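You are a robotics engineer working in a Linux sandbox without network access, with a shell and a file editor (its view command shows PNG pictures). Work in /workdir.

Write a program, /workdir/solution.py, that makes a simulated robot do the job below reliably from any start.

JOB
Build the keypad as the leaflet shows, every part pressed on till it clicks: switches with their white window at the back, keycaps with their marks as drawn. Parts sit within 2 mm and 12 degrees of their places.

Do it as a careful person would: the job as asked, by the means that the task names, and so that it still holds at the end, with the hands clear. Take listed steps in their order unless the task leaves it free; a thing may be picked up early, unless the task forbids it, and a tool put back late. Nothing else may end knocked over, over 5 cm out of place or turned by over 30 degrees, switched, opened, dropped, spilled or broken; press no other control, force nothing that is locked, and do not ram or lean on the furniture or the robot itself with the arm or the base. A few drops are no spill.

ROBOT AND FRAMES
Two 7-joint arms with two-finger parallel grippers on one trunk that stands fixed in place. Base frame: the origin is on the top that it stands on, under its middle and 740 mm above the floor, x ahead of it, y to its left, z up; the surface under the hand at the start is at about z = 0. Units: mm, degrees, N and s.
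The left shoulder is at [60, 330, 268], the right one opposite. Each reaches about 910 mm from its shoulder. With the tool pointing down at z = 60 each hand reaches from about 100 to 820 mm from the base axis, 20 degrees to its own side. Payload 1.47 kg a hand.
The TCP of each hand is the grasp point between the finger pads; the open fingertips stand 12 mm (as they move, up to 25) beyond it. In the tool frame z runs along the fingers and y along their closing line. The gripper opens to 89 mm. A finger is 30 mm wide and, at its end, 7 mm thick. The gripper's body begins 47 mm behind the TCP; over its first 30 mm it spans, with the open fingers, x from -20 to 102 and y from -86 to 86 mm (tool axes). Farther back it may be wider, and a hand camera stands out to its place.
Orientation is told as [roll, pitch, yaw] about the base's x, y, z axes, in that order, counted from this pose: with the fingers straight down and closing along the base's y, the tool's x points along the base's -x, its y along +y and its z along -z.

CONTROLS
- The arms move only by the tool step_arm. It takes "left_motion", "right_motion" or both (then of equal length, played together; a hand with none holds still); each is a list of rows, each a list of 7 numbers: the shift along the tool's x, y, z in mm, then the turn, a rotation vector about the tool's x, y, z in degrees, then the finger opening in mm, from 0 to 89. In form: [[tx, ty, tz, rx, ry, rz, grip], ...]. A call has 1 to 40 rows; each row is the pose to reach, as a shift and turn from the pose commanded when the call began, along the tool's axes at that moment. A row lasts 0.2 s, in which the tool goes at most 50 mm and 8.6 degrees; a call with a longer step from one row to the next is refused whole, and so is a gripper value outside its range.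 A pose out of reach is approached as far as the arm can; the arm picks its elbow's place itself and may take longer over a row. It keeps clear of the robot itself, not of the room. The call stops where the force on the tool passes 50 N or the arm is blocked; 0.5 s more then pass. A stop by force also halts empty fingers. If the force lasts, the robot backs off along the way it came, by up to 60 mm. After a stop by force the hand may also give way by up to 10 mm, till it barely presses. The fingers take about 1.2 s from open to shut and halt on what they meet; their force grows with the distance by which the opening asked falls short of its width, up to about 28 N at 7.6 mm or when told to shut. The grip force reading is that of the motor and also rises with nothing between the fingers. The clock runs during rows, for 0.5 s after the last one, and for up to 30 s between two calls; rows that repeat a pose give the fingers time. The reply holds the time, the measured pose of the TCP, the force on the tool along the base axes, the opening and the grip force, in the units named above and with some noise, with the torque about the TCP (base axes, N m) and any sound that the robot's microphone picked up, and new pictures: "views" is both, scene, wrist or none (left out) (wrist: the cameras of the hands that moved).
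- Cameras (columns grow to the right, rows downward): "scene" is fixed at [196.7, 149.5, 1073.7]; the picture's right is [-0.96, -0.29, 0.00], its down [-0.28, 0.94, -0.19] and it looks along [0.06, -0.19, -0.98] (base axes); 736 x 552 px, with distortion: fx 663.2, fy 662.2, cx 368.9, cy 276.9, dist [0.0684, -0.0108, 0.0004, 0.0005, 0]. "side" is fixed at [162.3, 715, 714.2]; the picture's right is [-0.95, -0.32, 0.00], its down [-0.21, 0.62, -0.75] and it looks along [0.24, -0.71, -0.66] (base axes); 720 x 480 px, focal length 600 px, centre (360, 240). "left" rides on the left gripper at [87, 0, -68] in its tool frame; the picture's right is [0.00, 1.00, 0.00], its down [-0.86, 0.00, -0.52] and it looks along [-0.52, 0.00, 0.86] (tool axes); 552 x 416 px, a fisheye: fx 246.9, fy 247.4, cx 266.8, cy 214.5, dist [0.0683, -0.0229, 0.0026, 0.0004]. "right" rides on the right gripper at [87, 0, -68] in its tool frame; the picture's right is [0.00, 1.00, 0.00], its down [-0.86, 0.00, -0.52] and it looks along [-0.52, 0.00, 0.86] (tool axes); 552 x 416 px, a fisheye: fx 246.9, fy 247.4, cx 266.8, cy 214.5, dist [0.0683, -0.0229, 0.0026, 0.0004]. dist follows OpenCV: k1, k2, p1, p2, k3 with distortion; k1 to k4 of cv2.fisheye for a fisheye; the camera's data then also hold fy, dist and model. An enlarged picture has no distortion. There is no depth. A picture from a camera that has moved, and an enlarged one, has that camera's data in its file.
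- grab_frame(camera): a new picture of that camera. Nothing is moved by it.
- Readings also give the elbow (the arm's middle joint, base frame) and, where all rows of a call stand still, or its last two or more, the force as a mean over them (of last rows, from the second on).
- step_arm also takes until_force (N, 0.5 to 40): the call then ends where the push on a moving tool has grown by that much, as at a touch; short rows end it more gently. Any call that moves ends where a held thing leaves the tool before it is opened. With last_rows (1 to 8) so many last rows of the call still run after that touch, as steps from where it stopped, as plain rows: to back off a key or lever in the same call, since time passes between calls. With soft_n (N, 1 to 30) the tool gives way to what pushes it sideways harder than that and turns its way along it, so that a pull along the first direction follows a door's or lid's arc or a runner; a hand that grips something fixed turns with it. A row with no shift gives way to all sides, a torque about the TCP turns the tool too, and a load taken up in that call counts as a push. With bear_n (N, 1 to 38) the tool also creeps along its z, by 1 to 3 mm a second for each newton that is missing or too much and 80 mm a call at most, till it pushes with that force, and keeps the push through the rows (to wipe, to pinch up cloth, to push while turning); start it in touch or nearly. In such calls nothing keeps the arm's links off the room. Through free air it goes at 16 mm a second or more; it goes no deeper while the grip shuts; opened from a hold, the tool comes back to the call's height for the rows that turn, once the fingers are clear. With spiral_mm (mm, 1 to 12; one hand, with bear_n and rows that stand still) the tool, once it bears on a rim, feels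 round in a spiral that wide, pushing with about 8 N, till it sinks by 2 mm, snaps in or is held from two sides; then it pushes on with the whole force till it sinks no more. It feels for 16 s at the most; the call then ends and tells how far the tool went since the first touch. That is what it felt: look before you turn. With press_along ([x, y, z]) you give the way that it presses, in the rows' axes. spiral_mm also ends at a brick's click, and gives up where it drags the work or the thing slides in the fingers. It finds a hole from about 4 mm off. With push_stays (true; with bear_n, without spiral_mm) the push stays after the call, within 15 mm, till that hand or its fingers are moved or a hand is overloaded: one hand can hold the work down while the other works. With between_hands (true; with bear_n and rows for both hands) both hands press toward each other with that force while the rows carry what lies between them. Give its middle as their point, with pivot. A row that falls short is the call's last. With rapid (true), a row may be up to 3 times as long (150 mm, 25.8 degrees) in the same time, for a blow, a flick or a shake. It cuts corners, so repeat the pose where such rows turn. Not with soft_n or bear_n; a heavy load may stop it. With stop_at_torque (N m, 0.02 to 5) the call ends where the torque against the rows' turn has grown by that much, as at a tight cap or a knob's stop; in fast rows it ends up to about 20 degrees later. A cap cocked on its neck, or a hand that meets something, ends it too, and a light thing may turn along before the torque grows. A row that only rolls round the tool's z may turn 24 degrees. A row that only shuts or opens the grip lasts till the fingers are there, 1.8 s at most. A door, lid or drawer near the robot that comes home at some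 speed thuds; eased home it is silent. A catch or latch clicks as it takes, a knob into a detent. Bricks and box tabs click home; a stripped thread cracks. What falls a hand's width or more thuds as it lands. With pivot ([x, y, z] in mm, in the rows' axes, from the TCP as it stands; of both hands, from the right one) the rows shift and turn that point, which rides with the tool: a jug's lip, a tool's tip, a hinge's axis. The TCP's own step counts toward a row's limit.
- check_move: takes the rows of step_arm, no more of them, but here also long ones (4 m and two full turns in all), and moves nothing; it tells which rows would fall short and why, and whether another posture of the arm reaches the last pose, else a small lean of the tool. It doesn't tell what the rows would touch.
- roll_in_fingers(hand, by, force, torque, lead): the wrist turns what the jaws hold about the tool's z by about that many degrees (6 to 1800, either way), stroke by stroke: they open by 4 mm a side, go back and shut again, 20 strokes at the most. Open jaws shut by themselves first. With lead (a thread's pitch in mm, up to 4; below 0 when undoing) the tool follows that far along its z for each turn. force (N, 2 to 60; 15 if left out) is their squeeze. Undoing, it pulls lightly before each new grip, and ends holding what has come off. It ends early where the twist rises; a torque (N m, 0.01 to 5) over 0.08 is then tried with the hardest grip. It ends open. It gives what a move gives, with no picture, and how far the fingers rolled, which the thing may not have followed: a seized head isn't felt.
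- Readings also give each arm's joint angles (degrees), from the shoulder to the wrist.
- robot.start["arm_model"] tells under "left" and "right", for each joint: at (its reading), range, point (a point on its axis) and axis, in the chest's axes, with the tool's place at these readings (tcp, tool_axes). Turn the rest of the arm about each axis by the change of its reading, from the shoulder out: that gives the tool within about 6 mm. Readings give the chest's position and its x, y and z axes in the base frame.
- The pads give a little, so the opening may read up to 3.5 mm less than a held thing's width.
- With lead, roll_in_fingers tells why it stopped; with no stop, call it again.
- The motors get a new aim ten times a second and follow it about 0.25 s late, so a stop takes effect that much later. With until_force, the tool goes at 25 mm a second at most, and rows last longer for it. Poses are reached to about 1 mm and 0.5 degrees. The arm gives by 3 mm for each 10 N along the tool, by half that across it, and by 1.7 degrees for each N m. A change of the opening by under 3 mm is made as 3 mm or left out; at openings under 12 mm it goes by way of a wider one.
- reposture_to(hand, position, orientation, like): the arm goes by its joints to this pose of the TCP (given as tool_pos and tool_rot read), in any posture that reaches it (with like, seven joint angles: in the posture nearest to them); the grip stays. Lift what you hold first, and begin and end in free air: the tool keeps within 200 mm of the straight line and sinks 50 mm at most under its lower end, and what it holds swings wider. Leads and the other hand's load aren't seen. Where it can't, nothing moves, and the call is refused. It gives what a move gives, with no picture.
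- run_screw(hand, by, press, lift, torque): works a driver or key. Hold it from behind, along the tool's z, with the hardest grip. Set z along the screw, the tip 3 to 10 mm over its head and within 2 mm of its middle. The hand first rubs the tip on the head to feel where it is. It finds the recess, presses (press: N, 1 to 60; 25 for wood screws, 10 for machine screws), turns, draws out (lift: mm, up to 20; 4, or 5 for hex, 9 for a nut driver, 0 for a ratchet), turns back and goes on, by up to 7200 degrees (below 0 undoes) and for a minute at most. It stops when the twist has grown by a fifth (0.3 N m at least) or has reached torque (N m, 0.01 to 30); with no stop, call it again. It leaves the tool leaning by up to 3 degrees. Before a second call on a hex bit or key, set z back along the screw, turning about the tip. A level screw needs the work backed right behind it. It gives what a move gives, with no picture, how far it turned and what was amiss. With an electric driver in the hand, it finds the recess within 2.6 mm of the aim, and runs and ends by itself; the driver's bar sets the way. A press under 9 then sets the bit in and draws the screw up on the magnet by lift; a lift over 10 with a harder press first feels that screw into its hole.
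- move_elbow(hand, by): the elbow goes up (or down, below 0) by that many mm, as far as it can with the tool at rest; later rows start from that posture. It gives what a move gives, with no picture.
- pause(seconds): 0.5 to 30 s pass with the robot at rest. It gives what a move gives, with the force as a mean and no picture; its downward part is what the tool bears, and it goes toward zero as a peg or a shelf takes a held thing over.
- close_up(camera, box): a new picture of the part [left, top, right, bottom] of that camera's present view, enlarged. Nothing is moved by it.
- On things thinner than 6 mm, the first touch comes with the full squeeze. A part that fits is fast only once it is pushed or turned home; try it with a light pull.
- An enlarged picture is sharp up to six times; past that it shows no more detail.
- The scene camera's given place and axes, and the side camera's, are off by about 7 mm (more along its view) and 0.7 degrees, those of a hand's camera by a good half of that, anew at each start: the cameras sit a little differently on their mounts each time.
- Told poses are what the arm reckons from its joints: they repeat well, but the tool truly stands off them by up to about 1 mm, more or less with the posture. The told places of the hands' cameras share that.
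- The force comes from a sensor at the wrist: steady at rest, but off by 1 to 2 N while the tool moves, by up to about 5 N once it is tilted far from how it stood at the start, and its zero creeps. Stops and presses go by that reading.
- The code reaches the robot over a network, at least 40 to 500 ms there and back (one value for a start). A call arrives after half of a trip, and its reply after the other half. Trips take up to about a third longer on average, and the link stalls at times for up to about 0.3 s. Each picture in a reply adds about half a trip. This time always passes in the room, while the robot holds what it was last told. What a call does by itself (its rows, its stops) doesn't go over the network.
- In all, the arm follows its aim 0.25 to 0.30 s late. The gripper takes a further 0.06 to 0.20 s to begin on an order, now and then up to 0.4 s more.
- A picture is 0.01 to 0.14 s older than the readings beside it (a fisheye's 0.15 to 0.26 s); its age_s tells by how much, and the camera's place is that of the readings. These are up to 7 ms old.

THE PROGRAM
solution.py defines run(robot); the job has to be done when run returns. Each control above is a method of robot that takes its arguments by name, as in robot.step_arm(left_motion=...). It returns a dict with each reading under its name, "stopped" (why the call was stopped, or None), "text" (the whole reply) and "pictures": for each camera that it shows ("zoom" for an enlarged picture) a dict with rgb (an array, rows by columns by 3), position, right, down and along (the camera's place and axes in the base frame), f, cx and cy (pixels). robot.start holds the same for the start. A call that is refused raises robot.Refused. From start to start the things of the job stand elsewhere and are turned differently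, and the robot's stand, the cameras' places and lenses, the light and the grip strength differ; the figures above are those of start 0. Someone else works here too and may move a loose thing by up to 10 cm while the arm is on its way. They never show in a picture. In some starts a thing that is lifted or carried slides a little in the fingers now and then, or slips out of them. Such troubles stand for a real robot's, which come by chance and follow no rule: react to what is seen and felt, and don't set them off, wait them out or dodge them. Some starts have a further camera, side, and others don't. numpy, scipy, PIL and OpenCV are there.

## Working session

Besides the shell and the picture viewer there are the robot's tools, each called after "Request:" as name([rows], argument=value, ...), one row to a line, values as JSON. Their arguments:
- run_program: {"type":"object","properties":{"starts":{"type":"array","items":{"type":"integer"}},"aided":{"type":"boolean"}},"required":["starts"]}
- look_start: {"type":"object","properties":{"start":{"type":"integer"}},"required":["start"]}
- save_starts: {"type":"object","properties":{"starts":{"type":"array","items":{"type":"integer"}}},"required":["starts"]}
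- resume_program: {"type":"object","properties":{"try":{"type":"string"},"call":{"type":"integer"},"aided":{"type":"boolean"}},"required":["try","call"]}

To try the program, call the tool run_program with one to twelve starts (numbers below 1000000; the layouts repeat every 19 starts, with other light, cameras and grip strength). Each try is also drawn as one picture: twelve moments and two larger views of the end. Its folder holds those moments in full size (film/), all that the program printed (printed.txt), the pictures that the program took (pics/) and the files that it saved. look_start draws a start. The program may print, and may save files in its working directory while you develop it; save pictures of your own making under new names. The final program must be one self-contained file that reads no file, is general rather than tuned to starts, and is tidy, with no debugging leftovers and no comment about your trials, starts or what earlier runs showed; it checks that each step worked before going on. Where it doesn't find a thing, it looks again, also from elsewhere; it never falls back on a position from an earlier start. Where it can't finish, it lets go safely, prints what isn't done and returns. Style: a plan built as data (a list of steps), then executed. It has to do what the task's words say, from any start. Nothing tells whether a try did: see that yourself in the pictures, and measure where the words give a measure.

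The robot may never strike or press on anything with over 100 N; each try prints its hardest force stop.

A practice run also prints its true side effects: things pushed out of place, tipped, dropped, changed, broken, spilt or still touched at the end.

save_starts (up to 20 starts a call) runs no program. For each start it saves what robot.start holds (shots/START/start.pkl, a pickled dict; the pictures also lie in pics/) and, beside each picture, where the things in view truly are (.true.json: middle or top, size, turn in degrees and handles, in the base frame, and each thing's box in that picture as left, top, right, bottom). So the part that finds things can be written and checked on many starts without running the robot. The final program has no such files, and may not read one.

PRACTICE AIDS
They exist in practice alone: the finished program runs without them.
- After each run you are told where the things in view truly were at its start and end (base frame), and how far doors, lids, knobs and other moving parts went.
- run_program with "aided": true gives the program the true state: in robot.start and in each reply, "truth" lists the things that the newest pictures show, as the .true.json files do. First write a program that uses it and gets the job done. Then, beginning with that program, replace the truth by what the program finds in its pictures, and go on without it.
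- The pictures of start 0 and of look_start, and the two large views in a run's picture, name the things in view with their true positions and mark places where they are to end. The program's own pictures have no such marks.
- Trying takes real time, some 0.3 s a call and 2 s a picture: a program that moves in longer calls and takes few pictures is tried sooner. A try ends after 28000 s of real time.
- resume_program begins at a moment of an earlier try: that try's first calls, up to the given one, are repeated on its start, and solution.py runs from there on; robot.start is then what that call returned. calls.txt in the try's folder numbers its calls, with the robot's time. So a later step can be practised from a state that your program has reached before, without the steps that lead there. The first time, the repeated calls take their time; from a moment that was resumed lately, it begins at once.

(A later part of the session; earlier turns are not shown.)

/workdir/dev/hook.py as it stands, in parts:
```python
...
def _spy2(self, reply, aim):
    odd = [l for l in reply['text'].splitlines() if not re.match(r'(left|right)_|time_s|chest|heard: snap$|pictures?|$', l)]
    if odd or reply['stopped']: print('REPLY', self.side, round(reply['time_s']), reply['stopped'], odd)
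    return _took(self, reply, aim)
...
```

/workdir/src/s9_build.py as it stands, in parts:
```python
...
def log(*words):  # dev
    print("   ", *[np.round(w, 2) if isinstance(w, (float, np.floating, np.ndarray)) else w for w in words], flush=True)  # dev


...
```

Request:
run_program(starts=[17,10,3,11], aided=true)

```text
start 17: the program ran to its end; ended at 1203 s after 827 calls; force stops 0; side effects: none; picture: runs/017_start17/film.png
truly, at the start (base frame, mm): keypad case middle [358.0, -40.0, 26.0], turned -90.0 degrees; key switch middle [282.0, 214.0, 19.0], turned 0.0 degrees; key switch middle [221.0, 148.0, 17.0], turned -112.0 degrees; key switch middle [273.0, 78.0, 17.0], turned -95.0 degrees; key switch middle [385.0, 222.0, 17.0], turned 152.0 degrees; key switch middle [352.0, 165.0, 19.0], turned 0.0 degrees; key switch middle [407.0, 64.0, 17.0], turned 128.0 degrees; red keycap middle [343.0, -215.0, 13.0], turned -165.0 degrees; white keycap middle [260.0, -134.0, 13.0], turned 95.0 degrees; blue keycap middle [425.0, -276.0, 13.0], turned -47.0 degrees; yellow keycap middle [292.0, -326.0, 13.0], turned 143.0 degrees; grey keycap middle [359.0, -146.0, 13.0], turned 26.0 degrees; green keycap middle [254.0, -252.0, 13.0], turned -1.0 degrees; knurled knob middle [474.0, -157.0, 16.0], turned -9.0 degrees; knurled knob middle [430.0, -357.0, 16.0], turned 19.0 degrees; controller module middle [387.0, 268.0, 14.0], turned 46.0 degrees
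truly, at the end (base frame, mm): keypad case middle [358.0, -40.0, 26.0], turned -90.0 degrees; key switch middle [360.0, -28.0, 31.0], turned -90.0 degrees; key switch middle [317.0, -9.0, 31.0], turned -90.0 degrees; key switch middle [360.0, -8.0, 31.0], turned -90.0 degrees; key switch middle [317.0, -28.0, 31.0], turned -90.0 degrees; key switch middle [317.0, 10.0, 31.0], turned -90.0 degrees; key switch middle [360.0, 11.0, 31.0], turned -90.0 degrees; red keycap middle [344.0, -215.0, 13.0], turned -165.0 degrees; white keycap middle [260.0, -134.0, 13.0], turned 95.0 degrees; blue keycap middle [425.0, -276.0, 13.0], turned -47.0 degrees; yellow keycap middle [292.0, -326.0, 13.0], turned 143.0 degrees; grey keycap middle [359.0, -146.0, 13.0], turned 26.0 degrees; green keycap middle [254.0, -252.0, 13.0], turned -1.0 degrees; knurled knob middle [474.0, -157.0, 16.0], turned -9.0 degrees; knurled knob middle [430.0, -357.0, 16.0], turned 19.0 degrees; controller module middle [387.0, 268.0, 14.0], turned 46.0 degrees
123 Trouble: the left arm was stopped on its way: stopped (left hand): the held thing left
136 Trouble: the switch isn't between the fingers.
157 Trouble: the right arm was refused its way: it found no way there; nothing moved.
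172 Trouble: no display can be gripped.
222 Not done: the display at -32, 44 mm from the case's middle.

start 10: the program ran to its end; ended at 1586 s after 971 calls; force stops 0; side effects: none; picture: runs/017_start10/film.png
truly, at the start (base frame, mm): keypad case middle [359.0, -42.0, 26.0], turned -90.0 degrees; key switch middle [282.0, 213.0, 19.0], turned 0.0 degrees; key switch middle [283.0, 163.0, 19.0], turned 0.0 degrees; key switch middle [283.0, 113.0, 19.0], turned 0.0 degrees; key switch middle [460.0, 256.0, 17.0], turned -161.0 degrees; key switch middle [393.0, 147.0, 17.0], turned 128.0 degrees; key switch middle [442.0, 56.0, 17.0], turned -9.0 degrees; red keycap middle [307.0, -220.0, 13.0], turned 135.0 degrees; white keycap middle [252.0, -94.0, 13.0], turned -174.0 degrees; blue keycap middle [363.0, -294.0, 13.0], turned -161.0 degrees; yellow keycap middle [289.0, -296.0, 13.0], turned 174.0 degrees; grey keycap middle [360.0, -174.0, 13.0], turned -80.0 degrees; green keycap middle [245.0, -249.0, 13.0], turned 36.0 degrees; knurled knob middle [384.0, 101.0, 16.0], turned 134.0 degrees; knurled knob middle [495.0, -348.0, 16.0], turned -21.0 degrees; controller module middle [376.0, 276.0, 14.0], turned 52.0 degrees
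truly, at the end (base frame, mm): keypad case middle [359.0, -42.0, 26.0], turned -90.0 degrees; key switch middle [318.0, 9.0, 31.0], turned -90.0 degrees; key switch middle [361.0, -29.0, 31.0], turned -90.0 degrees; key switch middle [361.0, -10.0, 31.0], turned -90.0 degrees; key switch middle [361.0, 9.0, 31.0], turned -90.0 degrees; key switch middle [284.0, 19.0, 16.0], turned 21.0 degrees; key switch middle [318.0, -10.0, 31.0], turned -90.0 degrees; red keycap middle [308.0, -220.0, 13.0], turned 135.0 degrees; white keycap middle [252.0, -95.0, 13.0], turned -174.0 degrees; blue keycap middle [363.0, -294.0, 13.0], turned -161.0 degrees; yellow keycap middle [289.0, -296.0, 13.0], turned 174.0 degrees; grey keycap middle [360.0, -174.0, 13.0], turned -80.0 degrees; green keycap middle [245.0, -250.0, 13.0], turned 36.0 degrees; knurled knob middle [384.0, 100.0, 16.0], turned 134.0 degrees; knurled knob middle [495.0, -348.0, 16.0], turned -21.0 degrees; controller module middle [377.0, 276.0, 14.0], turned 52.0 degrees
 75 Trouble: the fingers didn't shut on the switch as they should.
134 Trouble: the right arm was stopped on its way: stopped (right hand): the held thing le
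150 Trouble: the switch isn't between the fingers.
199 Trouble: no switch can be gripped.
264 Not done: the switch at -13, -41 mm from the case's middle.

start 3: the program ran to its end; ended at 2062 s after 1493 calls; force stops 0; side effects: none; picture: runs/017_start3/film.png
truly, at the start (base frame, mm): keypad case middle [335.0, -15.0, 26.0], turned 62.0 degrees; key switch middle [160.0, 260.0, 17.0], turned 150.0 degrees; key switch middle [170.0, 197.0, 17.0], turned 27.0 degrees; key switch middle [213.0, 118.0, 17.0], turned 15.0 degrees; key switch middle [301.0, 327.0, 17.0], turned -79.0 degrees; key switch middle [302.0, 217.0, 19.0], turned 1.0 degrees; key switch middle [327.0, 129.0, 17.0], turned 117.0 degrees; red keycap middle [266.0, -174.0, 13.0], turned 75.0 degrees; white keycap middle [211.0, -73.0, 13.0], turned -126.0 degrees; blue keycap middle [371.0, -260.0, 13.0], turned -145.0 degrees; yellow keycap middle [199.0, -262.0, 13.0], turned 161.0 degrees; grey keycap middle [293.0, -138.0, 13.0], turned -89.0 degrees; green keycap middle [214.0, -214.0, 13.0], turned -125.0 degrees; knurled knob middle [345.0, -166.0, 16.0], turned 94.0 degrees; knurled knob middle [325.0, -278.0, 16.0], turned 110.0 degrees; controller module middle [435.0, 278.0, 14.0], turned -62.0 degrees
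truly, at the end (base frame, mm): keypad case middle [339.0, -16.0, 26.0], turned 62.0 degrees; key switch middle [369.0, -47.0, 31.0], turned 62.0 degrees; key switch middle [360.0, -64.0, 31.0], turned 62.0 degrees; key switch middle [313.0, -60.0, 31.0], turned 62.0 degrees; key switch middle [351.0, -81.0, 31.0], turned 62.0 degrees; key switch middle [331.0, -27.0, 31.0], turned 62.0 degrees; key switch middle [322.0, -43.0, 31.0], turned 62.0 degrees; red keycap middle [268.0, -175.0, 13.0], turned 75.0 degrees; white keycap middle [213.0, -74.0, 13.0], turned -126.0 degrees; blue keycap middle [372.0, -260.0, 13.0], turned -145.0 degrees; yellow keycap middle [200.0, -263.0, 13.0], turned 161.0 degrees; grey keycap middle [295.0, -139.0, 13.0], turned -89.0 degrees; green keycap middle [216.0, -215.0, 13.0], turned -125.0 degrees; knurled knob middle [347.0, -167.0, 16.0], turned 94.0 degrees; knurled knob middle [327.0, -279.0, 16.0], turned 110.0 degrees; controller module middle [328.0, 34.0, 39.0], turned 62.0 degrees
173 Trouble: the controller isn't home.
188 Trouble: the controller isn't home.
203 Trouble: the controller isn't home.
218 Trouble: the controller isn't home.
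248 Not done: the controller at 40, 30 mm from the case's middle.

start 11: the program ran to its end; ended at 1924 s after 1537 calls; force stops 0; side effects: none; picture: runs/017_start11/film.png
truly, at the start (base frame, mm): keypad case middle [295.0, -69.0, 26.0], turned -15.0 degrees; key switch middle [203.0, 212.0, 17.0], turned -26.0 degrees; key switch middle [173.0, 100.0, 17.0], turned 124.0 degrees; key switch middle [182.0, 59.0, 17.0], turned -170.0 degrees; key switch middle [354.0, 193.0, 17.0], turned -69.0 degrees; key switch middle [302.0, 129.0, 19.0], turned 1.0 degrees; key switch middle [346.0, 38.0, 17.0], turned -50.0 degrees; red keycap middle [304.0, -288.0, 13.0], turned 28.0 degrees; white keycap middle [202.0, -216.0, 13.0], turned 71.0 degrees; blue keycap middle [310.0, -367.0, 13.0], turned 105.0 degrees; yellow keycap middle [245.0, -381.0, 13.0], turned -55.0 degrees; grey keycap middle [369.0, -256.0, 13.0], turned -163.0 degrees; green keycap middle [239.0, -320.0, 13.0], turned -31.0 degrees; knurled knob middle [408.0, -194.0, 16.0], turned -26.0 degrees; knurled knob middle [338.0, -418.0, 8.0], turned -112.0 degrees; controller module middle [341.0, 159.0, 14.0], turned 5.0 degrees
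truly, at the end (base frame, mm): keypad case middle [297.0, -71.0, 26.0], turned -16.0 degrees; key switch middle [273.0, -106.0, 31.0], turned -16.0 degrees; key switch middle [255.0, -101.0, 31.0], turned -16.0 degrees; key switch middle [267.0, -60.0, 31.0], turned -17.0 degrees; key switch middle [249.0, -54.0, 31.0], turned -17.0 degrees; key switch middle [237.0, -96.0, 31.0], turned -16.0 degrees; key switch middle [285.0, -65.0, 31.0], turned -17.0 degrees; red keycap middle [304.0, -288.0, 13.0], turned 28.0 degrees; white keycap middle [203.0, -216.0, 13.0], turned 71.0 degrees; blue keycap middle [311.0, -366.0, 13.0], turned 105.0 degrees; yellow keycap middle [246.0, -380.0, 13.0], turned -55.0 degrees; grey keycap middle [370.0, -256.0, 13.0], turned -163.0 degrees; green keycap middle [240.0, -319.0, 13.0], turned -31.0 degrees; knurled knob middle [409.0, -193.0, 16.0], turned -26.0 degrees; knurled knob middle [338.0, -418.0, 8.0], turned -112.0 degrees; controller module middle [344.0, -50.0, 39.0], turned -16.0 degrees
122 Trouble: the fingers didn't shut on the switch as they should.
169 Trouble: the controller doesn't go in.
185 Trouble: the controller isn't home.
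200 Trouble: the controller isn't home.
245 Not done: the controller at 40, 30 mm from the case's middle.
```

```bash
cd /workdir; cut -c1-200 runs/017_start17/log.txt | grep -v "press \|^... room\|inspect" | sed -n 1,400p | grep "singles\|held\|REPLY\|Trouble\|pick \|shut\|refit" | head -70
```

```text
  0 REPLY left 12 None ["left joints allow a turn about the tool's z of: [330.0, -20.0]"]
  1 REPLY left 16 None ["left joints allow a turn about the tool's z of: [340.0, -10.0]"]
  2 REPLY left 19 None ["left joints allow a turn about the tool's z of: [340.0, -10.0]"]
  3 REPLY left 23 None ["left joints allow a turn about the tool's z of: [360.0, -10.0]"]
  4 REPLY left 26 None ["left joints allow a turn about the tool's z of: [360.0, -10.0]"]
  5 REPLY left 35 None ["left joints allow a turn about the tool's z of: [10.0, -350.0]"]
  6 REPLY right 44 None ["right joints allow a turn about the tool's z of: [140.0, -280.0]"]
  7 REPLY right 47 None ["right joints allow a turn about the tool's z of: [200.0, -230.0]"]
  8 REPLY right 50 None ["right joints allow a turn about the tool's z of: [190.0, -250.0]"]
  9 REPLY right 54 None ["right joints allow a turn about the tool's z of: [170.0, -210.0]"]
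 10 REPLY right 58 None ["right joints allow a turn about the tool's z of: [170.0, -250.0]"]
 10 REPLY right 64 None ["right joints allow a turn about the tool's z of: [310.0, -40.0]"]
 10 REPLY right 65 None ["right joints allow a turn about the tool's z of: [310.0, -40.0]"]
 11 REPLY right 73 None ["right joints allow a turn about the tool's z of: [20.0, -360.0]"]
 12 REPLY right 78 None ["right joints allow a turn about the tool's z of: [130.0, -220.0]"]
 13 REPLY right 82 None ["right joints allow a turn about the tool's z of: [270.0, -100.0]"]
 15 REPLY left 92 None ["left joints allow a turn about the tool's z of: [40.0, -300.0]"]
 16 REPLY left 96 None ["left joints allow a turn about the tool's z of: [100.0, -250.0]"]
 17 REPLY left 100 None ["left joints allow a turn about the tool's z of: [230.0, -120.0]"]
 18 REPLY left 105 None ["left joints allow a turn about the tool's z of: [360.0, -30.0]"]
 20 REPLY left 116 None ["left joints allow a turn about the tool's z of: [320.0, -20.0]"]
 21 REPLY left 117 None ["left joints allow a turn about the tool's z of: [320.0, -30.0]"]
 21 REPLY left 120 None ["left joints allow a turn about the tool's z of: [330.0, -110.0]"]
 22 REPLY left 124 None ["left joints allow a turn about the tool's z of: [270.0, -70.0]"]
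 23 REPLY left 132 None ["left joints allow a turn about the tool's z of: [330.0, -120.0]"]
 24 REPLY left 136 None ["left joints allow a turn about the tool's z of: [360.0, -60.0]"]
 25 REPLY left 139 None ["left joints allow a turn about the tool's z of: [360.0, -10.0]"]
 26 REPLY left 144 None ["left joints allow a turn about the tool's z of: [360.0, -10.0]"]
 26 REPLY left 153 None ["left joints allow a turn about the tool's z of: [20.0, -330.0]"]
 27 REPLY left 154 None ["left joints allow a turn about the tool's z of: [20.0, -330.0]"]
 27 REPLY left 157 None ["left joints allow a turn about the tool's z of: [100.0, -350.0]"]
 28 REPLY left 165 None ["left joints allow a turn about the tool's z of: [360.0, -50.0]"]
 29 REPLY left 173 None ["left joints allow a turn about the tool's z of: [350.0, -10.0]"]
 30 REPLY left 176 None ["left joints allow a turn about the tool's z of: [300.0, -60.0]"]
 31 REPLY left 180 None ["left joints allow a turn about the tool's z of: [290.0, -130.0]"]
 32 REPLY left 187 None ["left joints allow a turn about the tool's z of: [270.0, -80.0]"]
 33 REPLY left 191 None ["left joints allow a turn about the tool's z of: [320.0, -130.0]"]
 34 REPLY left 194 None ["left joints allow a turn about the tool's z of: [240.0, -200.0]"]
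 35 REPLY left 202 None ["left joints allow a turn about the tool's z of: [230.0, -220.0]"]
 36 REPLY left 203 None ["left joints allow a turn about the tool's z of: [240.0, -220.0]"]
 36 REPLY left 206 None ["left joints allow a turn about the tool's z of: [170.0, -180.0]"]
 37 REPLY left 209 None ["left joints allow a turn about the tool's z of: [210.0, -140.0]"]
 38 REPLY right 219 None ["right joints allow a turn about the tool's z of: [190.0, -260.0]"]
 39 REPLY right 222 None ["right joints allow a turn about the tool's z of: [170.0, -280.0]"]
 40 REPLY right 226 None ["right joints allow a turn about the tool's z of: [80.0, -360.0]"]
 41 REPLY right 231 None ["right joints allow a turn about the tool's z of: [90.0, -350.0]"]
 42 REPLY right 235 None ["right joints allow a turn about the tool's z of: [110.0, -290.0]"]
 43 REPLY right 238 None ["right joints allow a turn about the tool's z of: [140.0, -210.0]"]
 44 REPLY right 244 None ["right joints allow a turn about the tool's z of: [90.0, -260.0]"]
 45 REPLY right 245 None ["right joints allow a turn about the tool's z of: [170.0, -260.0]"]
 45 REPLY right 248 None ["right joints allow a turn about the tool's z of: [140.0, -210.0]"]
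 46 REPLY right 251 None ["right joints allow a turn about the tool's z of: [110.0, -240.0]"]
 47 REPLY right 256 None ["right joints allow a turn about the tool's z of: [110.0, -250.0]"]
 48 REPLY right 259 None ["right joints allow a turn about the tool's z of: [160.0, -290.0]"]
 49 REPLY right 263 None ["right joints allow a turn about the tool's z of: [70.0, -340.0]"]
 50 REPLY right 267 None ["right joints allow a turn about the tool's z of: [80.0, -340.0]"]
 50 REPLY right 269 None ["right joints allow a turn about the tool's z of: [40.0, -340.0]"]
 51 REPLY right 270 None ["right joints allow a turn about the tool's z of: [110.0, -340.0]"]
 51 REPLY right 274 None ["right joints allow a turn about the tool's z of: [150.0, -300.0]"]
 52 REPLY right 277 None ["right joints allow a turn about the tool's z of: [100.0, -340.0]"]
 53 REPLY right 282 None ["right joints allow a turn about the tool's z of: [110.0, -330.0]"]
 54 REPLY right 286 None ["right joints allow a turn about the tool's z of: [70.0, -270.0]"]
 55 REPLY right 289 None ["right joints allow a turn about the tool's z of: [40.0, -320.0]"]
 56 REPLY right 293 None ["right joints allow a turn about the tool's z of: [40.0, -320.0]"]
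 56 REPLY right 297 None ["right joints allow a turn about the tool's z of: [40.0, -300.0]"]
 57 REPLY right 298 None ["right joints allow a turn about the tool's z of: [50.0, -300.0]"]
 57 REPLY right 301 None ["right joints allow a turn about the tool's z of: [130.0, -310.0]"]
 58 REPLY right 309 None ["right joints allow a turn about the tool's z of: [340.0, -50.0]"]
 59 REPLY right 321 None ["right joints allow a turn about the tool's z of: [10.0, -360.0]"]
 60 REPLY right 324 None ["right joints allow a turn about the tool's z of: [50.0, -300.0]"]
```

```bash
cd /workdir; sed -i "s/(left|right)_|time_s/(left|right)_|(left|right) joints allow|time_s/" dev/hook.py; cat > dev/lg <<'E'
#!/bin/sh
# usage: lg run pattern [from] [to]
awk -v a=${3:-0} -v b=${4:-99999} '$1>=a && $1<=b' /workdir/runs/$1/log.txt | grep -v "None \[\"[a-z]* joints allow[^\"]*\"\]$" | grep -E "$2" | sed -e 's/np.float64//g' -e 's/  */ /g' -e 's/\[ /[/g' -e 's/ \]/]/g' | cut -c1-${W:-170}
E
chmod +x dev/lg; dev/lg 017_start17 "singles|held|REPLY|Trouble|pick |shut|refit|calib" 0 140
```

```text
 15 calibrated right 4 0.45 [357.14 -41.18 29.05] -89.82 0.3
 20 calibrated left 4 0.1 [358.51 -40.13 30.04] -89.67 0.09
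 68 pick left switch [408.01 64.18 17.33] 0.17 3.48 14.38 [0. 0. 1.53] [0. 0. -1.]
 70 refit 0.86 [0.04 -0.58 -0.79 0.09 -0.29 -0.06]
 72 singles [0.67 -0.45 -1.42] [1.02 -0.02 -1.56] [0.75 -0.01 -1.] [0.61 -0.02 -0.89]
 72 shut [0.01 -0.18 -0.38 0.12 -0.06 0.16] 14.4 14.38 [0.15 -0.09 -0.21]
 73 held 14.4 [0.41 0. 0.94] [0.02 0.02 -0.28] 0.8 [0.78, 0.55, 0.8]
 75 held 14.4 [0.28 -0.02 -0.31] [-0.06 0. -0.13] 0.83 [0.83, 0.83, 0.69]
 78 pick left switch [273.59 78.27 16.88] 0.12 3.59 14.38 [4.5 0. 1.53] [0. 0. -1.]
 80 refit 0.82 [-0.35 0.47 0.31 -0.25 -0.11 0.07]
 82 singles [0.32 -0.2 -0.64] [-0.3 0. 0.46] [0.07 -0.06 0.07] [-0.03 -0.43 0.22]
 82 shut [0.36 -0.39 -0.82 -0.11 0.09 0.05] 14.0 14.38 [0.23 -0.11 -0.15]
 83 held 14.0 [-0.1 -0.1 0.21] [0.49 -0.81 -0.31] 0.77 [0.77, 0.63, 0.76]
 85 held 14.0 [-0.1 -0.05 0.12] [0.15 -0.15 -0.14] 0.74 [0.74, 0.73, 0.71]
 88 pick left switch [282.1 214.62 19.09] 0.13 4.41 14.3 [6. 0. 2.03] [0. 0. -1.]
 90 refit 0.82 [0.31 -0.15 -0.04 -0.27 -0.04 -0.08]
 92 singles [0.43 0.25 -0.9] [0.6 -0.04 -1.] [-0.26 -0.01 -0.17] [-0.19 0.04 -0.37]
 92 shut [-0.24 0.03 0.24 -0.15 -0.19 0.06] 14.0 14.3 [0.19 0.1 -0.4]
 93 held 14.0 [-0.07 -0.04 0.41] [-0.01 0.09 0.03] 0.84 [0.84, 0.8, 0.83]
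 95 held 14.0 [-0.06 0. 0.1] [0.06 0.08 0.15] 0.84 [0.84, 0.83, 0.77]
 98 pick left switch [352.26 165.04 18.98] 0.32 3.76 14.3 [0. 0. 2.03] [0. 0. -1.]
100 refit 0.79 [0.26 -0.57 -0.48 -0.48 -0.11 0.03]
102 singles [0.82 0.48 -1.79] [0.75 -0.05 -1.1] [0.24 -0.03 -0.8] [0.59 -0.06 -1.18]
102 shut [0.14 0.16 -0.12 -0.03 0.07 -0.2] 14.0 14.3 [0.3 -0.08 -0.34]
103 held 14.0 [-0.05 -0.13 -0.61] [0.09 0.14 0.09] 0.84 [0.84, 0.83, 0.63]
105 held 14.0 [0.3 -0.03 2.53] [0.08 0.34 -0.03] 0.81 [0.53, 0.52, 0.81]
108 pick left switch [221.61 148.12 17.23] 0.07 4.59 14.38 [4.5 0. 1.53] [0. 0. -1.]
110 refit 0.82 [0.15 0.16 0.25 0.07 -0.06 0.07]
112 singles [0.5 -0.32 -1.2] [-0.09 -0.01 0.28] [0.02 0.03 0.11] [-0.24 0.03 0.25]
112 shut [0.17 0.18 -0.13 0.19 0. 0.01] 14.0 14.38 [0.21 0.02 -0.49]
113 held 14.0 [-0.07 -0.16 0.14] [-0.08 0.03 -0.08] 0.82 [0.82, 0.81, 0.81]
115 held 14.0 [-0.07 -0.01 0.07] [-0.03 0.02 0.06] 0.79 [0.79, 0.78, 0.75]
118 pick left switch [385.21 222.18 17.19] 0.19 7.45 14.13 [6. 0. 3.03] [0. 0. -1.]
120 refit 0.87 [-0.13 -0.07 -0.19 0.3 0.15 0.07]
122 singles [0.39 -0.27 -0.8] [0.54 -0.02 -1.] [-0.01 0.08 -0.36] [0.01 -0.13 -0.4]
122 shut [-0.18 -0.09 -0.14 -0.09 0.07 0.14] 14.0 14.13 [0.58 0.32 -0.39]
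123 held 14.0 [-0.1 -0.04 -0.31] [-0.35 0.07 0.25] 0.83 [0.83, 0.82, 0.82]
123 REPLY left 712 stopped (left hand): the held thing left the tool; the commanded pose is now the measured one ['stopped (left hand): the held thing left the tool; the 
123 Trouble: the left arm was stopped on its way: stopped (left hand): the held thing left the tool; the commanded pose is now the measured one.
136 Trouble: the switch isn't between the fingers.
```

```bash
cd /workdir; dev/lg 017_start17 "." 124 400 | grep -v "press \|singles"; grep -h "held thing left" runs/017_start17/log.txt | head -1
```

```text
133 room -615.0 558.0 532.5 3 [((0.95), 388.0, 268.0), ((0.93), 290.0, -326.0), ((0.93), 429.0, -358.0), ((0.92), 423.0, -278.0), ((0.91), 474.0, -159.0), ((0.91), 486.0,
136 inspect right 3 [360. 45. 13.] switch 0.7 0.04 [359.87 46.73 15.51] 98.35 56.36
136 ==== step switch (-12.95, -40.9, 0.0)
136 Trouble: the switch isn't between the fingers.
146 room -634.5 556.5 532.5 3 [((0.96), 388.0, 268.0), ((0.93), 291.0, -327.0), ((0.93), 429.0, -360.0), ((0.92), 423.0, -278.0), ((0.92), 489.0, 87.0), ((0.92), 498.0, 8
146 ==== step switch (-12.95, -40.9, 0.0)
146 pick left switch [359.3 45.74 15.34] 98.35 10.53 13.6 [5.98 0. -15.] [1. 0. -0.]
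148 refit 0.78 [0.15 0.17 -1.25 0.2 0.75 -0.4]
148 arrived [-0.2 0.05 -0.04 0.03 -0.1 -0.27] [0. 0.6 -0.5]
150 shut [-0.2 0.05 -0.04 0.03 -0.1 -0.27] 13.7 13.6 [0.14 0.77 -0.36]
151 held 13.7 [-0.3 -0.16 -0.72] [0.37 -0.03 -0.49] 0.78 [0.78, 0.77, 0.53]
151 handover left [-0.74 0.08 -0.67] 14.3 [6. 0. 2.03] [0. 0. -1.]
152 held 13.7 [-0.11 0.04 0.13] [0.24 -0.15 -0.34] 0.69 [0.69, 0.52, 0.63]
154 refit 0.79 [2.53 0.24 -0.61 -1.08 -0.32 -0.93]
154 arrived [0.12 0.37 0.23 -0.15 -0.06 0.01] [1.2 0.3 0.]
156 shut [0.04 0.26 0.18 -0.15 -0.06 0.01] 14.4 14.3 [1.32 0.12 0.06]
157 held 14.4 [-0.12 0.12 0.03] [-0.33 0.06 -0.24] 0.79 [0.79, 0.76, 0.64]
157 Trouble: the right arm was refused its way: it found no way there; nothing moved.
157 A view is left out: the right arm was refused its way: it found no way there; nothing moved.
166 room -633.0 556.5 532.5 3 [((0.96), 388.0, 268.0), ((0.93), 428.0, -360.0), ((0.92), 424.0, -276.0), ((0.92), 486.0, 88.0), ((0.91), 500.0, 84.0), ((0.87), 291.0, -32
166 ==== step switch (-12.95, -40.9, 0.0)
167 held 14.0 [-0.15 0.05 -0.17] [-0.04 0. 0.11] 0.79 [0.79, 0.78, 0.74]
168 case 1 [0.62 -1.97 -1.41 0.01 -0.05 -0.15] 28.52 0.72
169 held 14.0 [-0.02 -0.01 0.18] [-0.03 0.07 0.03] 0.72 [0.72, 0.71, 0.71]
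170 case 2 [-0.03 0.18 -0.17 0.04 -0. -0.06] 28.35 0.71
170 peck [0. 0.] [-0.64 0.44] [0.45 -0.25] 2.46 [-0.32 0.1 -0.03]
170 pressed True 1.7 [-2.5 -1.04 11.15]
170 height 0.85 [-0.05 -0.15]
172 case 1 [-0.05 0.02 0.59 -0.05 -0.08 0.04] 28.94 0.78
172 seated [0.02 -0. 0.31 -0.23 0.1 0.01] 0.76
172 ==== step display (-32.0, 44.0, 11.2)
172 Trouble: no display can be gripped.
182 room -637.5 556.5 532.5 3 [((0.96), 388.0, 268.0), ((0.94), 291.0, -327.0), ((0.94), 430.0, -360.0), ((0.93), 476.0, -158.0), ((0.92), 424.0, -278.0), ((0.91), 488.0,
182 ==== step display (-32.0, 44.0, 11.2)
182 Trouble: no display can be gripped.
192 room -634.5 556.5 532.5 3 [((0.97), 390.0, 270.0), ((0.94), 291.0, -327.0), ((0.94), 429.0, -360.0), ((0.92), 423.0, -278.0), ((0.92), 488.0, 88.0), ((0.9), 474.0, -1
192 ==== step display (-32.0, 44.0, 11.2)
192 Trouble: no display can be gripped.
202 room -636.0 556.5 532.5 3 [((0.96), 388.0, 268.0), ((0.94), 291.0, -327.0), ((0.93), 429.0, -360.0), ((0.92), 423.0, -278.0), ((0.92), 474.0, -159.0), ((0.91), 486.0,
202 ==== step display (-32.0, 44.0, 11.2)
202 Trouble: no display can be gripped.
212 room -636.0 555.0 532.5 3 [((0.96), 390.0, 270.0), ((0.93), 291.0, -327.0), ((0.93), 429.0, -360.0), ((0.92), 423.0, -278.0), ((0.92), 498.0, 84.0), ((0.91), 474.0, -
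212 ==== step display (-32.0, 44.0, 11.2)
212 Trouble: no display can be gripped.
222 room -634.5 556.5 532.5 3 [((0.96), 388.0, 268.0), ((0.94), 291.0, -327.0), ((0.94), 429.0, -360.0), ((0.92), 423.0, -278.0), ((0.92), 489.0, 87.0), ((0.91), 500.0, 8
222 ==== step display (-32.0, 44.0, 11.2)
222 Trouble: no display can be gripped.
222 Not done: the display at -32, 44 mm from the case's middle.
222 Not done: the controller at 40, 30 mm from the case's middle.
222 Not done: the red cap at -51, 2 mm from the case's middle.
222 Not done: the white cap at -32, 2 mm from the case's middle.
222 Not done: the blue cap at -13, 2 mm from the case's middle.
222 Not done: the yellow cap at -51, -41 mm from the case's middle.
222 Not done: the grey cap at -32, -41 mm from the case's middle.
222 Not done: the green cap at -13, -41 mm from the case's middle.
222 Not done: the knob at 24, -34 mm from the case's middle.
222 Not done: the knob at 54, -34 mm from the case's middle.
123 REPLY left 712 stopped (left hand): the held thing left the tool; the commanded pose is now the measured one ['stopped (left hand): the held thing left the tool; the commanded pose is now the measured one']
```

```bash
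cd /workdir; dev/lg 017_start10 "." 60 400 | grep -v "press \|singles\| case \|arrived\|room" | head -130
```

```text
 62 inspect left 3 [280.5 114. 23.] switch 0.8 0.08 [283.1 112.87 18.19] 0.39 0.13
 65 inspect left 3 [280.5 163.5 23.] switch 0.8 0.08 [282.55 162.89 17.83] 0.46 0.06
 68 inspect right 3 [367.5 -120. 13.] grey cap 0.69 0.0 [350.39 -107.71 14.82] 115.06 -14.73
 71 inspect left 3 [279. 213. 23.] switch 0.81 0.08 [282.35 213.19 17.4] 0.68 0.17
 71 ==== step switch (-51.05, 2.0, 0.0)
 71 pick left switch [442.08 55.45 16.74] 0.08 3.46 14.38 [0. 0. 1.53] [0. 0. -1.]
 73 refit 0.46 [-0.57 0.08 0.35 0.11 -0.09 -0.08]
 75 shut [1.07 0.11 -0.23 -0.08 -0.14 0.02] 0.0 14.38 [-0.42 0.52 -0.05]
 75 Trouble: the fingers didn't shut on the switch as they should.
 88 inspect left 3 [318. 79.5 13.] display 0.84 0.34 [326.57 85.01 16.1] 9.98 -161.41
 91 inspect left 3 [450. -37.5 13.] switch 0.72 0.05 [446.72 -41.11 15.42] 99.05 -59.01
 91 ==== step switch (-51.05, 2.0, 0.0)
 91 pick left switch [460.28 255.56 16.96] 0.32 3.44 14.38 [0. 0. 1.53] [0. 0. -1.]
 93 refit 0.82 [0.46 -0.66 -1.14 0.3 -0.5 0.02]
 95 shut [-0.15 -0.12 0.1 -0.06 -0.09 0.01] 14.5 14.38 [-0.15 0.24 0.26]
 96 held 14.5 [0.12 0.09 -0.21] [-0.25 -0.17 0.13] 0.84 [0.84, 0.83, 0.82]
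 98 held 14.5 [0.07 0.02 -0.11] [-0.07 -0.39 -0.17] 0.81 [0.81, 0.8, 0.75]
 99 peck [0. 0.] [-0.44 0.15] [0.26 -0.14] 3.7 [-0.52 -0.13 -0.23]
 99 peck [0.55 0.] [0.66 0.06] [0.76 0.06] 4.3 [-0.04 0.46 -1.23]
 99 peck [0.28 0.48] [1.16 0.65] [-0.34 0.16] 2.9 [-0.84 0.06 -0.17]
 99 pressed True 3.6 [-1.98 2.11 11.14]
 99 height -0.6 [-0.54 0.27]
101 seated [0.08 0.06 0.12 0.25 0.05 -0.02] 0.8
101 ==== step switch (-32.0, 2.0, 0.0)
101 pick left switch [283.1 112.86 19.34] 0.39 3.74 14.3 [6. 0. 2.03] [0. 0. -1.]
103 refit 0.79 [-1.42 -0.14 -2.29 0.47 0.39 -0.24]
103 REPLY left 610 stopped in row 6 (left hand): the force on the tool changed by as much as was asked; the commanded pose now lies on the row's line, as far along as the
105 shut [0.61 0.28 -0.35 -0.1 -0.01 0.19] 14.5 14.3 [-0.43 0.55 1.06]
106 held 14.5 [-0.03 0.08 -0.96] [-0.33 -0.23 -0.09] 0.79 [0.79, 0.78, 0.58]
108 held 14.5 [0.19 -0.01 -0.12] [-0.07 0.28 0.01] 0.79 [0.79, 0.79, 0.72]
109 peck [0. 0.] [-0.08 0.02] [-0.08 0.02] 3.56 [0.03 0.23 0.44]
109 pressed True 1.8 [-2.12 2.25 10.78]
109 height -0.23 [-0.18 -0.58]
111 seated [0.03 0.05 0.29 0.08 0.41 0.02] 0.75
111 ==== step switch (-12.95, 2.0, 0.0)
111 pick left switch [282.55 162.88 18.98] 0.46 3.89 14.3 [6. 0. 2.03] [0. 0. -1.]
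113 refit 0.78 [0.81 -0.14 -1.05 -0.39 -1.61 -0.03]
115 shut [-0.04 0.09 0.03 0.27 0.03 -0.17] 14.5 14.3 [0.09 0.06 0.23]
116 held 14.5 [-0.1 -0.05 -0.28] [-0.17 0.23 -0.19] 0.8 [0.8, 0.79, 0.71]
118 held 14.5 [0.08 -0.04 -0.07] [-0.17 0.62 -0.11] 0.83 [0.83, 0.82, 0.73]
119 peck [0. 0.] [0.11 -0.15] [-0.3 0.05] 3.35 [-0.18 0.25 -0.19]
119 pressed True 1.4 [-1.97 1.62 12.01]
119 height -0.15 [-0.8 0.15]
121 seated [-0.08 -0.07 0.46 0. -0.52 -0.42] 0.77
121 ==== step switch (-51.05, -40.9, 0.0)
121 pick left switch [392.94 145.97 17.58] 0.46 4.08 14.38 [-0. -6. 1.53] [0. 0. -1.]
123 refit 0.76 [0.28 0.63 -1.13 1.43 0.73 -0.05]
125 shut [0.09 -0.45 -0.56 0.01 -0.17 -0.21] 14.5 14.38 [-0.16 0.24 0.16]
126 held 14.5 [-0.13 0.06 -0.4] [-0.49 4.44 -0.65] 0.78 [0.75, 0.77, 0.57]
126 set down [239.05 32.61 16.62] -0.53 [-0.04 0.36 1.7]
129 inspect left 3 [239.05 32.61 16.62] switch 0.83 0.08 [239.35 33.06 15.72] 0.09 179.58
129 pick right switch [239.36 33.06 16.87] 0.09 4.11 14.38 [0. 0. 1.53] [0. 0. -1.]
131 refit 0.86 [0.1 -0.09 0.55 0.22 -0.07 0.07]
133 shut [0.02 0.17 0.21 -0.27 -0.04 0.05] 14.5 14.38 [-0.3 -0.54 -0.35]
134 held 14.5 [-0.26 0.11 -0.22] [-0.33 -0.41 0.59] 0.8 [0.8, 0.79, 0.62]
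134 REPLY right 811 stopped (right hand): the held thing left the tool; the commanded pose is now the measured one ['stopped (right hand): the held thing left the tool; t
134 Trouble: the right arm was stopped on its way: stopped (right hand): the held thing left the tool; the commanded pose is now the measured one.
147 inspect left 3 [318. 79.5 13.] display 0.83 0.34 [326.65 84.1 16.04] 9.92 -161.35
150 inspect left 3 [283.5 18. 13.] switch 0.71 0.05 [283.46 19.88 15.19] 99.1 20.26
150 ==== step switch (-51.05, -40.9, 0.0)
150 Trouble: the switch isn't between the fingers.
163 inspect left 3 [318. 79.5 13.] display 0.84 0.34 [326.59 84.4 16.09] 9.88 -161.38
163 ==== step switch (-51.05, -40.9, 0.0)
163 pick left switch [282.36 213.17 18.55] 0.68 5.16 14.3 [0. 0. 2.03] [0. 0. -1.]
165 refit 0.7 [0.1 -0.63 -0.59 -0.95 -0.82 0.22]
167 shut [-0.21 -0.18 -0.07 0.16 0.13 -0.21] 14.5 14.3 [0.2 0.22 0.35]
168 held 14.5 [-0.13 -0.07 -0.88] [0.3 0.36 -0.51] 0.81 [0.75, 0.81, 0.62]
170 held 14.5 [-0.05 0.05 -0.01] [-0. -0.13 -0.27] 0.82 [0.82, 0.81, 0.66]
171 peck [0. 0.] [0.05 -0.07] [0.05 -0.06] 3.36 [0.01 -0.33 -0.21]
171 pressed True 2.4 [-1.94 2.85 12.15]
171 height -0.44 [0.25 0.25]
173 seated [0.12 0.12 0.18 0.2 0.12 -0.22] 0.78
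173 ==== step switch (-32.0, -40.9, 0.0)
173 pick left switch [447.7 -40.52 15.24] 99.05 28.39 15.6 [0. 4.01 4.18] [0. 0.97 0.26]
175 refit 0.81 [0.02 0. 0.35 0.61 0.38 0.1]
177 shut [0.02 -0.15 -0.08 0.1 -0.05 0.05] 15.5 15.6 [0.05 0.08 0.29]
178 held 15.5 [-0.06 -0.02 0.21] [-0.11 -0.38 -0.02] 0.79 [0.79, 0.65, 0.78]
178 set down [478.67 3.53 15.66] -0.3 [-0.01 0.19 0.82]
181 inspect left 3 [478.67 3.53 15.66] switch 0.78 0.05 [478.56 9.27 14.92] 74.1 179.93
181 pick left switch [478.55 8.16 15.24] 74.1 13.47 14.38 [-0. -4.61 1.99] [0. 0.5 -0.87]
183 refit 0.81 [-0.31 0.48 -0.66 -0.14 -0.16 -0.19]
185 shut [-0.02 0.13 0.09 -0.03 -0.04 0.22] 15.2 14.38 [-0.18 0.06 0.78]
186 held 15.2 [-0.58 0.08 0.13] [-0.03 -0.22 -0.01] 0.73 [0.73, 0.73, 0.71]
186 set down [479.87 -70.3 16.01] -1.13 [-0.07 0.43 1.28]
189 inspect left 3 [479.87 -70.3 16.01] switch 0.82 0.08 [479.01 -69.15 15.36] 0.01 -134.79
189 pick left switch [479.01 -69.15 16.51] 0.01 3.6 14.38 [4.5 0. 1.53] [0. 0. -1.]
191 refit 0.84 [0.35 0.09 0.3 0.17 -0.21 -0.1]
193 shut [-0.04 -0.29 0.31 -0.06 -0.01 -0.29] 13.9 14.38 [0.04 0.26 0.31]
194 held 13.9 [-0.08 -0.04 0.2] [-0.22 0.55 0.11] 0.82 [0.82, 0.81, 0.78]
196 held 13.9 [-0.12 0.08 0.09] [-0.03 -0.11 -0.13] 0.78 [0.78, 0.77, 0.65]
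197 peck [0. 0.] [0.68 0.15] [-0.02 0.15] 3.33 [0.3 -0.21 -0.27]
197 pressed True 1.2 [-1.64 2.47 11.21]
197 height 0.43 [0.39 -0.15]
199 seated [0.03 0.07 0.3 0.1 0.31 -0.13] 0.76
199 ==== step switch (-12.95, -40.9, 0.0)
199 Trouble: no switch can be gripped.
212 inspect left 3 [318. 79.5 13.] display 0.84 0.34 [326.85 84.31 16.34] 9.94 -161.34
212 ==== step switch (-12.95, -40.9, 0.0)
212 Trouble: no switch can be gripped.
225 inspect left 3 [318. 79.5 13.] display 0.79 0.32 [326.66 84.15 16.1] 10.16 -161.4
225 ==== step switch (-12.95, -40.9, 0.0)
225 Trouble: no switch can be gripped.
238 inspect left 3 [318. 79.5 13.] display 0.84 0.34 [326.81 84.28 15.8] 9.88 -161.31
238 ==== step switch (-12.95, -40.9, 0.0)
238 Trouble: no switch can be gripped.
251 inspect left 3 [318. 79.5 13.] display 0.79 0.32 [326.65 84.19 15.8] 9.86 -161.29
251 ==== step switch (-12.95, -40.9, 0.0)
251 Trouble: no switch can be gripped.
264 inspect left 3 [318. 79.5 13.] display 0.83 0.33 [326.66 84.27 15.48] 10.04 -161.31
264 ==== step switch (-12.95, -40.9, 0.0)
264 Trouble: no switch can be gripped.
264 Not done: the switch at -13, -41 mm from the case's middle.
264 Not done: the display at -32, 44 mm from the case's middle.
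264 Not done: the controller at 40, 30 mm from the case's middle.
264 Not done: the red cap at -51, 2 mm from the case's middle.
264 Not done: the white cap at -32, 2 mm from the case's middle.
264 Not done: the blue cap at -13, 2 mm from the case's middle.
264 Not done: the yellow cap at -51, -41 mm from the case's middle.
264 Not done: the grey cap at -32, -41 mm from the case's middle.
264 Not done: the green cap at -13, -41 mm from the case's middle.
264 Not done: the knob at 24, -34 mm from the case's middle.
264 Not done: the knob at 54, -34 mm from the case's middle.
```

```bash
cd /workdir; dev/lg 017_start3 "." 150 190 | grep -v "singles\| case \|arrived\|room" | head -75; echo; dev/lg 017_start3 "pick|Trouble|left out|set down|hando|calib"; echo;  dev/lg 017_start11 "pick|Trouble|left out|set down|hando|calib|shut .* [0-9]\.[0-9] 1"
```

```text
151 shut [-0.06 0.23 -0. 0.08 0.01 0.07] 18.0 17.8 [0.62 -0.85 0.47]
152 held 18.0 [0.04 -0.08 -0.65] [0.21 -0.02 -0.13] 0.76 [0.76, 0.74, 0.74]
152 set down [206.64 -4.63 14.09] -0.12 [0.83 -0.97 1.35]
155 inspect left 3 [206.64 -4.63 14.09] controller 0.83 0.16 [205.78 -4.21 16.] 0.23 -0.26
155 pick left controller [206.28 -4.21 14.25] 0.23 5.46 17.8 [0. 0. -2.93] [0. 0. -1.]
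157 refit 0.81 [-1.07 0.09 -1.35 -0.4 0.83 -0.38]
159 shut [0.32 -0.39 0.21 0.01 0.05 0.05] 18.0 17.8 [0.92 -0.86 0.44]
160 held 18.0 [-0.24 0.03 -0.07] [1.01 0.35 -0.31] 0.74 [0.74, 0.72, 0.67]
160 set down [205.86 -4.9 13.07] -1.18 [1.7 -0.88 1.46]
163 inspect left 3 [205.86 -4.9 13.07] controller 0.85 0.22 [206.63 -4.36 15.78] 0.02 -0.28
163 pick left controller [207.13 -4.37 14.03] 0.02 5.49 17.8 [0. 0. -2.93] [0. 0. -1.]
165 refit 0.84 [-0. 0.24 0.11 -0.29 -0.07 0.01]
167 shut [-0.09 0.18 0.06 0.08 -0.19 -0.07] 18.0 17.8 [0.8 -0.82 0.42]
168 held 18.0 [-0.29 -0.09 0.18] [0.22 0.22 -0.11] 0.72 [0.72, 0.71, 0.72]
170 held 18.0 [-0.04 -0.01 1.06] [-0.01 0.27 0.09] 0.69 [0.69, 0.45, 0.69]
171 peck [0. 0.] [-0.09 -0.05] [-0.22 0.14] 5.03 [0.63 -1.84 -4.29]
171 peck [0.55 0.] [1.03 0.15] [0.41 0.03] 5.23 [0.2 -2.31 -4.57]
171 peck [0.28 0.48] [0.45 0.35] [-0.21 0.58] 4.93 [0.63 -2.37 -5.13]
171 peck [-0.27 0.48] [-0.26 0.27] [-0.56 0.77] 4.93 [0.12 -3.7 -5.43]
171 peck [-0.55 0.] [-0.67 0.14] [-0.21 0.36] 5.33 [0.02 -0.78 -3.29]
171 peck [-0.28 -0.48] [-0.09 -0.27] [-0.59 -0.35] 5.13 [0.47 0.54 -4.2]
171 peck [0.28 -0.48] [0.44 -0.33] [0.53 -0.37] 5.23 [1.01 -1.72 -2.86]
171 peck [1.1 0.] [1.03 -0.07] [1.21 0.06] 5.53 [0.4 -2.21 -4.4]
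171 peck [0.89 0.65] [0.41 0.48] [0.81 0.38] 5.33 [-1.01 -0.98 -3.82]
171 peck [0.34 1.05] [0.19 0.71] [-0.29 0.85] 5.33 [0.25 -1.93 -4.56]
171 peck [-0.34 1.05] [-0.51 2.2] [-0.87 1.04] 5.23 [0.53 -1.89 -4.44]
171 peck [-0.89 0.65] [-1.02 0.78] [-0.34 0.99] 5.33 [0.51 -0.84 -4.14]
171 peck [-1.1 0.] [-1.02 0.33] [-1.04 -0.56] 5.73 [0.75 -4.03 -5.97]
171 peck [-0.89 -0.65] [-1.53 -0.65] [-0.76 -0.26] 5.63 [-1.26 -1.82 -6.86]
171 peck [-0.34 -1.05] [-0.6 -0.8] [-0.68 -0.53] 5.43 [1.9 -1.46 -5.05]
171 peck [0.34 -1.05] [0.25 -0.9] [0.43 -0.77] 4.93 [0.64 -2.02 -4.73]
171 peck [0.89 -0.65] [1.24 -0.52] [1.24 -0.52] 5.23 [0.39 -1.37 -3.64]
171 peck [1.7 0.] [1.65 -0.39] [1.61 -0.26] 5.83 [0.37 -2.55 -5.75]
171 peck [1.53 0.74] [1.44 0.06] [1.35 0.33] 5.33 [0.13 -3.51 -5.41]
171 peck [1.06 1.33] [1.37 1.22] [0.97 1.32] 5.33 [-0.13 -1.54 -4.17]
171 peck [0.38 1.66] [0.83 1.5] [-1.39 4.36] 4.03 [-1.01 5.86 1.41]
171 peck [-0.38 1.66] [-0.14 1.79] [-0.37 1.79] 5.93 [0.75 -1.68 -5.16]
171 peck [-1.06 1.33] [-1.14 1.18] [-1.04 1.81] 5.63 [-0.1 -2.21 -6.66]
171 peck [-1.53 0.74] [-1.33 0.38] [-1.41 1.1] 5.83 [0.67 -1.77 -5.]
171 peck [-1.7 0.] [-1.58 -0.51] [-1.55 0.83] 5.63 [0.97 -1.47 -6.19]
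171 peck [-1.53 -0.74] [-1.9 -0.46] [-2.11 -0.23] 6.22 [-0.82 -2.14 -6.95]
171 peck [-1.06 -1.33] [-1.14 -0.97] [-1.14 -1.41] 3.23 [0.08 -0.31 -0.13]
171 press 0.0 0.0 [0. 0. 0.]
171 press 1.1 -0.1 [0.13 -0.1 -0.]
171 press 1.6 1.45 [-0.33 0.2 0.]
171 press 1.6 2.96 [-0.69 0.52 0.]
171 press 1.6 5.32 [-1.56 1.38 -0.]
171 press 1.6 7.75 [-2.4 2.23 -0.]
171 press 1.6 9.32 [-1.31 2.88 -0.]
171 press 1.9 10.88 [-2.08 1.67 0.]
171 press 1.9 13.32 [-2.84 2.58 -0.]
171 press 1.9 15.71 [-3.67 3.4 -0.]
171 press 1.9 16.4 [-2.35 1.88 0.]
171 press 2.0 18.56 [-3. 2.64 -0.]
171 pressed False 2.0 [-2.98 2.66 18.56]
171 height 0.43 [-0.77 -1.15]
173 seated [0.12 -0.6 0.09 0.22 -0.93 -0.01] 0.39
173 Trouble: the controller isn't home.
186 inspect right 3 [327. 36. 34.36] controller 0.81 0.19 [326.91 32.27 40.61] 0.19 62.2
186 ==== step controller (40.0, 30.0, 11.0)
186 press 0.0 0.0 [0. 0. 0.]
186 press 1.0 -0.17 [-0.06 -0.39 0.]
186 press 2.2 -0.27 [0.33 -0.4 -0.]
186 press 2.8 -0.07 [-0.05 -0.07 0.]
186 press 2.8 2.18 [-0.47 -0.42 0.]
186 press 2.9 4.72 [-1.21 -1.64 0.]
186 press 2.9 6.07 [-1.41 -0.77 0.]
186 press 3.0 8.24 [-2.14 -1.71 0.]
186 press 3.0 10.48 [-2.78 -2.65 0.]
186 press 3.1 12.17 [-1.82 -3.48 0.]
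186 press 3.1 13.44 [-2.09 -2.52 0.]
186 press 3.1 15.61 [-2.73 -3.36 0.]
186 press 3.1 16.15 [-1.05 -2.33 0.]
186 press 3.2 18.29 [-1.64 -3.19 0.]
186 press 3.2 20.54 [-2.32 -4.14 0.]

 15 calibrated right 4 0.15 [335.37 -15.82 29.23] 61.98 0.1
 20 calibrated left 4 0.15 [335.38 -14.68 29.62] 62.1 0.16
 67 pick left switch [213.52 117.88 16.95] 0.22 4.02 14.38 [0. 0. 1.53] [0. 0. -1.]
 77 pick left switch [327.56 129.06 17.29] 0.16 3.86 14.38 [4.5 0. 1.53] [0. 0. -1.]
 87 pick left switch [301.39 217.78 19.05] 0.04 4.37 14.3 [6. 0. 2.03] [0. 0. -1.]
 97 pick left switch [300.67 327.56 16.98] 0.03 4.52 14.38 [0. 0. 1.53] [0. 0. -1.]
107 pick right switch [170.12 196.89 16.91] 0.24 6.31 14.38 [4.5 0. 1.53] [0. 0. -1.]
117 pick left switch [159.75 259.54 17.43] 0.08 11.12 15.6 [10.27 0. 0.21] [0.5 0. -0.87]
122 set down [205.11 -4.4 17.26] 0.11 [0.53 -0.32 1.27]
125 pick right switch [204.76 -4.5 17.11] 0.13 4.52 14.38 [4.5 0. 1.53] [0. 0. -1.]
135 pick left display [263.34 144.77 15.94] 0.66 7.46 10.8 [0. -2.5 1.92] [0. 0. -1.]
147 pick left controller [434.36 278.69 14.13] 0.28 7.51 17.8 [16.5 0. -5.93] [0. 0. -1.]
152 set down [206.64 -4.63 14.09] -0.12 [0.83 -0.97 1.35]
155 pick left controller [206.28 -4.21 14.25] 0.23 5.46 17.8 [0. 0. -2.93] [0. 0. -1.]
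160 set down [205.86 -4.9 13.07] -1.18 [1.7 -0.88 1.46]
163 pick left controller [207.13 -4.37 14.03] 0.02 5.49 17.8 [0. 0. -2.93] [0. 0. -1.]
173 Trouble: the controller isn't home.
188 Trouble: the controller isn't home.
203 Trouble: the controller isn't home.
218 Trouble: the controller isn't home.
233 Trouble: the controller isn't home.
248 Trouble: the controller isn't home.

 15 calibrated right 4 0.22 [294.95 -69.04 29.93] -15.32 0.11
 20 calibrated left 4 0.17 [294.72 -69.28 30.06] -15.34 0.04
 68 pick left switch [354.3 192.79 17.19] 0.22 3.52 14.38 [0. 0. 1.53] [0. 0. -1.]
 78 pick left switch [182.27 59.42 17.01] 0.11 3.68 14.38 [4.5 0. 1.53] [0. 0. -1.]
 88 pick left switch [346.43 37.34 17.96] 0.12 3.67 14.38 [4.5 0. 1.53] [0. 0. -1.]
 98 pick left switch [302.04 128.98 19.39] 0.19 4.12 14.38 [0. 0. 1.53] [0. 0. -1.]
108 pick left switch [173.42 100.41 16.97] 0.35 6.21 14.38 [4.5 0. 1.53] [0. 0. -1.]
118 pick right switch [203.28 211.58 17.07] 0.07 9.25 14.13 [6. 0. 3.03] [0. 0. -1.]
122 shut [-0.21 -0.01 -0.3 -0.08 0.04 -0.06] 0.0 14.13 [-0.09 -0.41 0.48]
122 Trouble: the fingers didn't shut on the switch as they should.
135 pick right switch [166.69 149.59 15.98] 98.67 13.12 13.6 [-0. -5.98 -15.] [-0. -1. -0.]
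140 handover right [-0.74 -0.08 -0.67] 14.3 [6. 0. 2.03] [0. 0. -1.]
151 pick right display [431.97 3.15 11.23] 30.63 8.46 39.9 [0. 13.43 -7.83] [-0. -0.26 -0.97]
161 pick right controller [340.42 158.53 13.87] 0.33 4.94 17.8 [1.5 0. -2.93] [0. 0. -1.]
169 Trouble: the controller doesn't go in.
185 Trouble: the controller isn't home.
200 Trouble: the controller isn't home.
215 Trouble: the controller isn't home.
230 Trouble: the controller isn't home.
245 Trouble: the controller isn't home.
```

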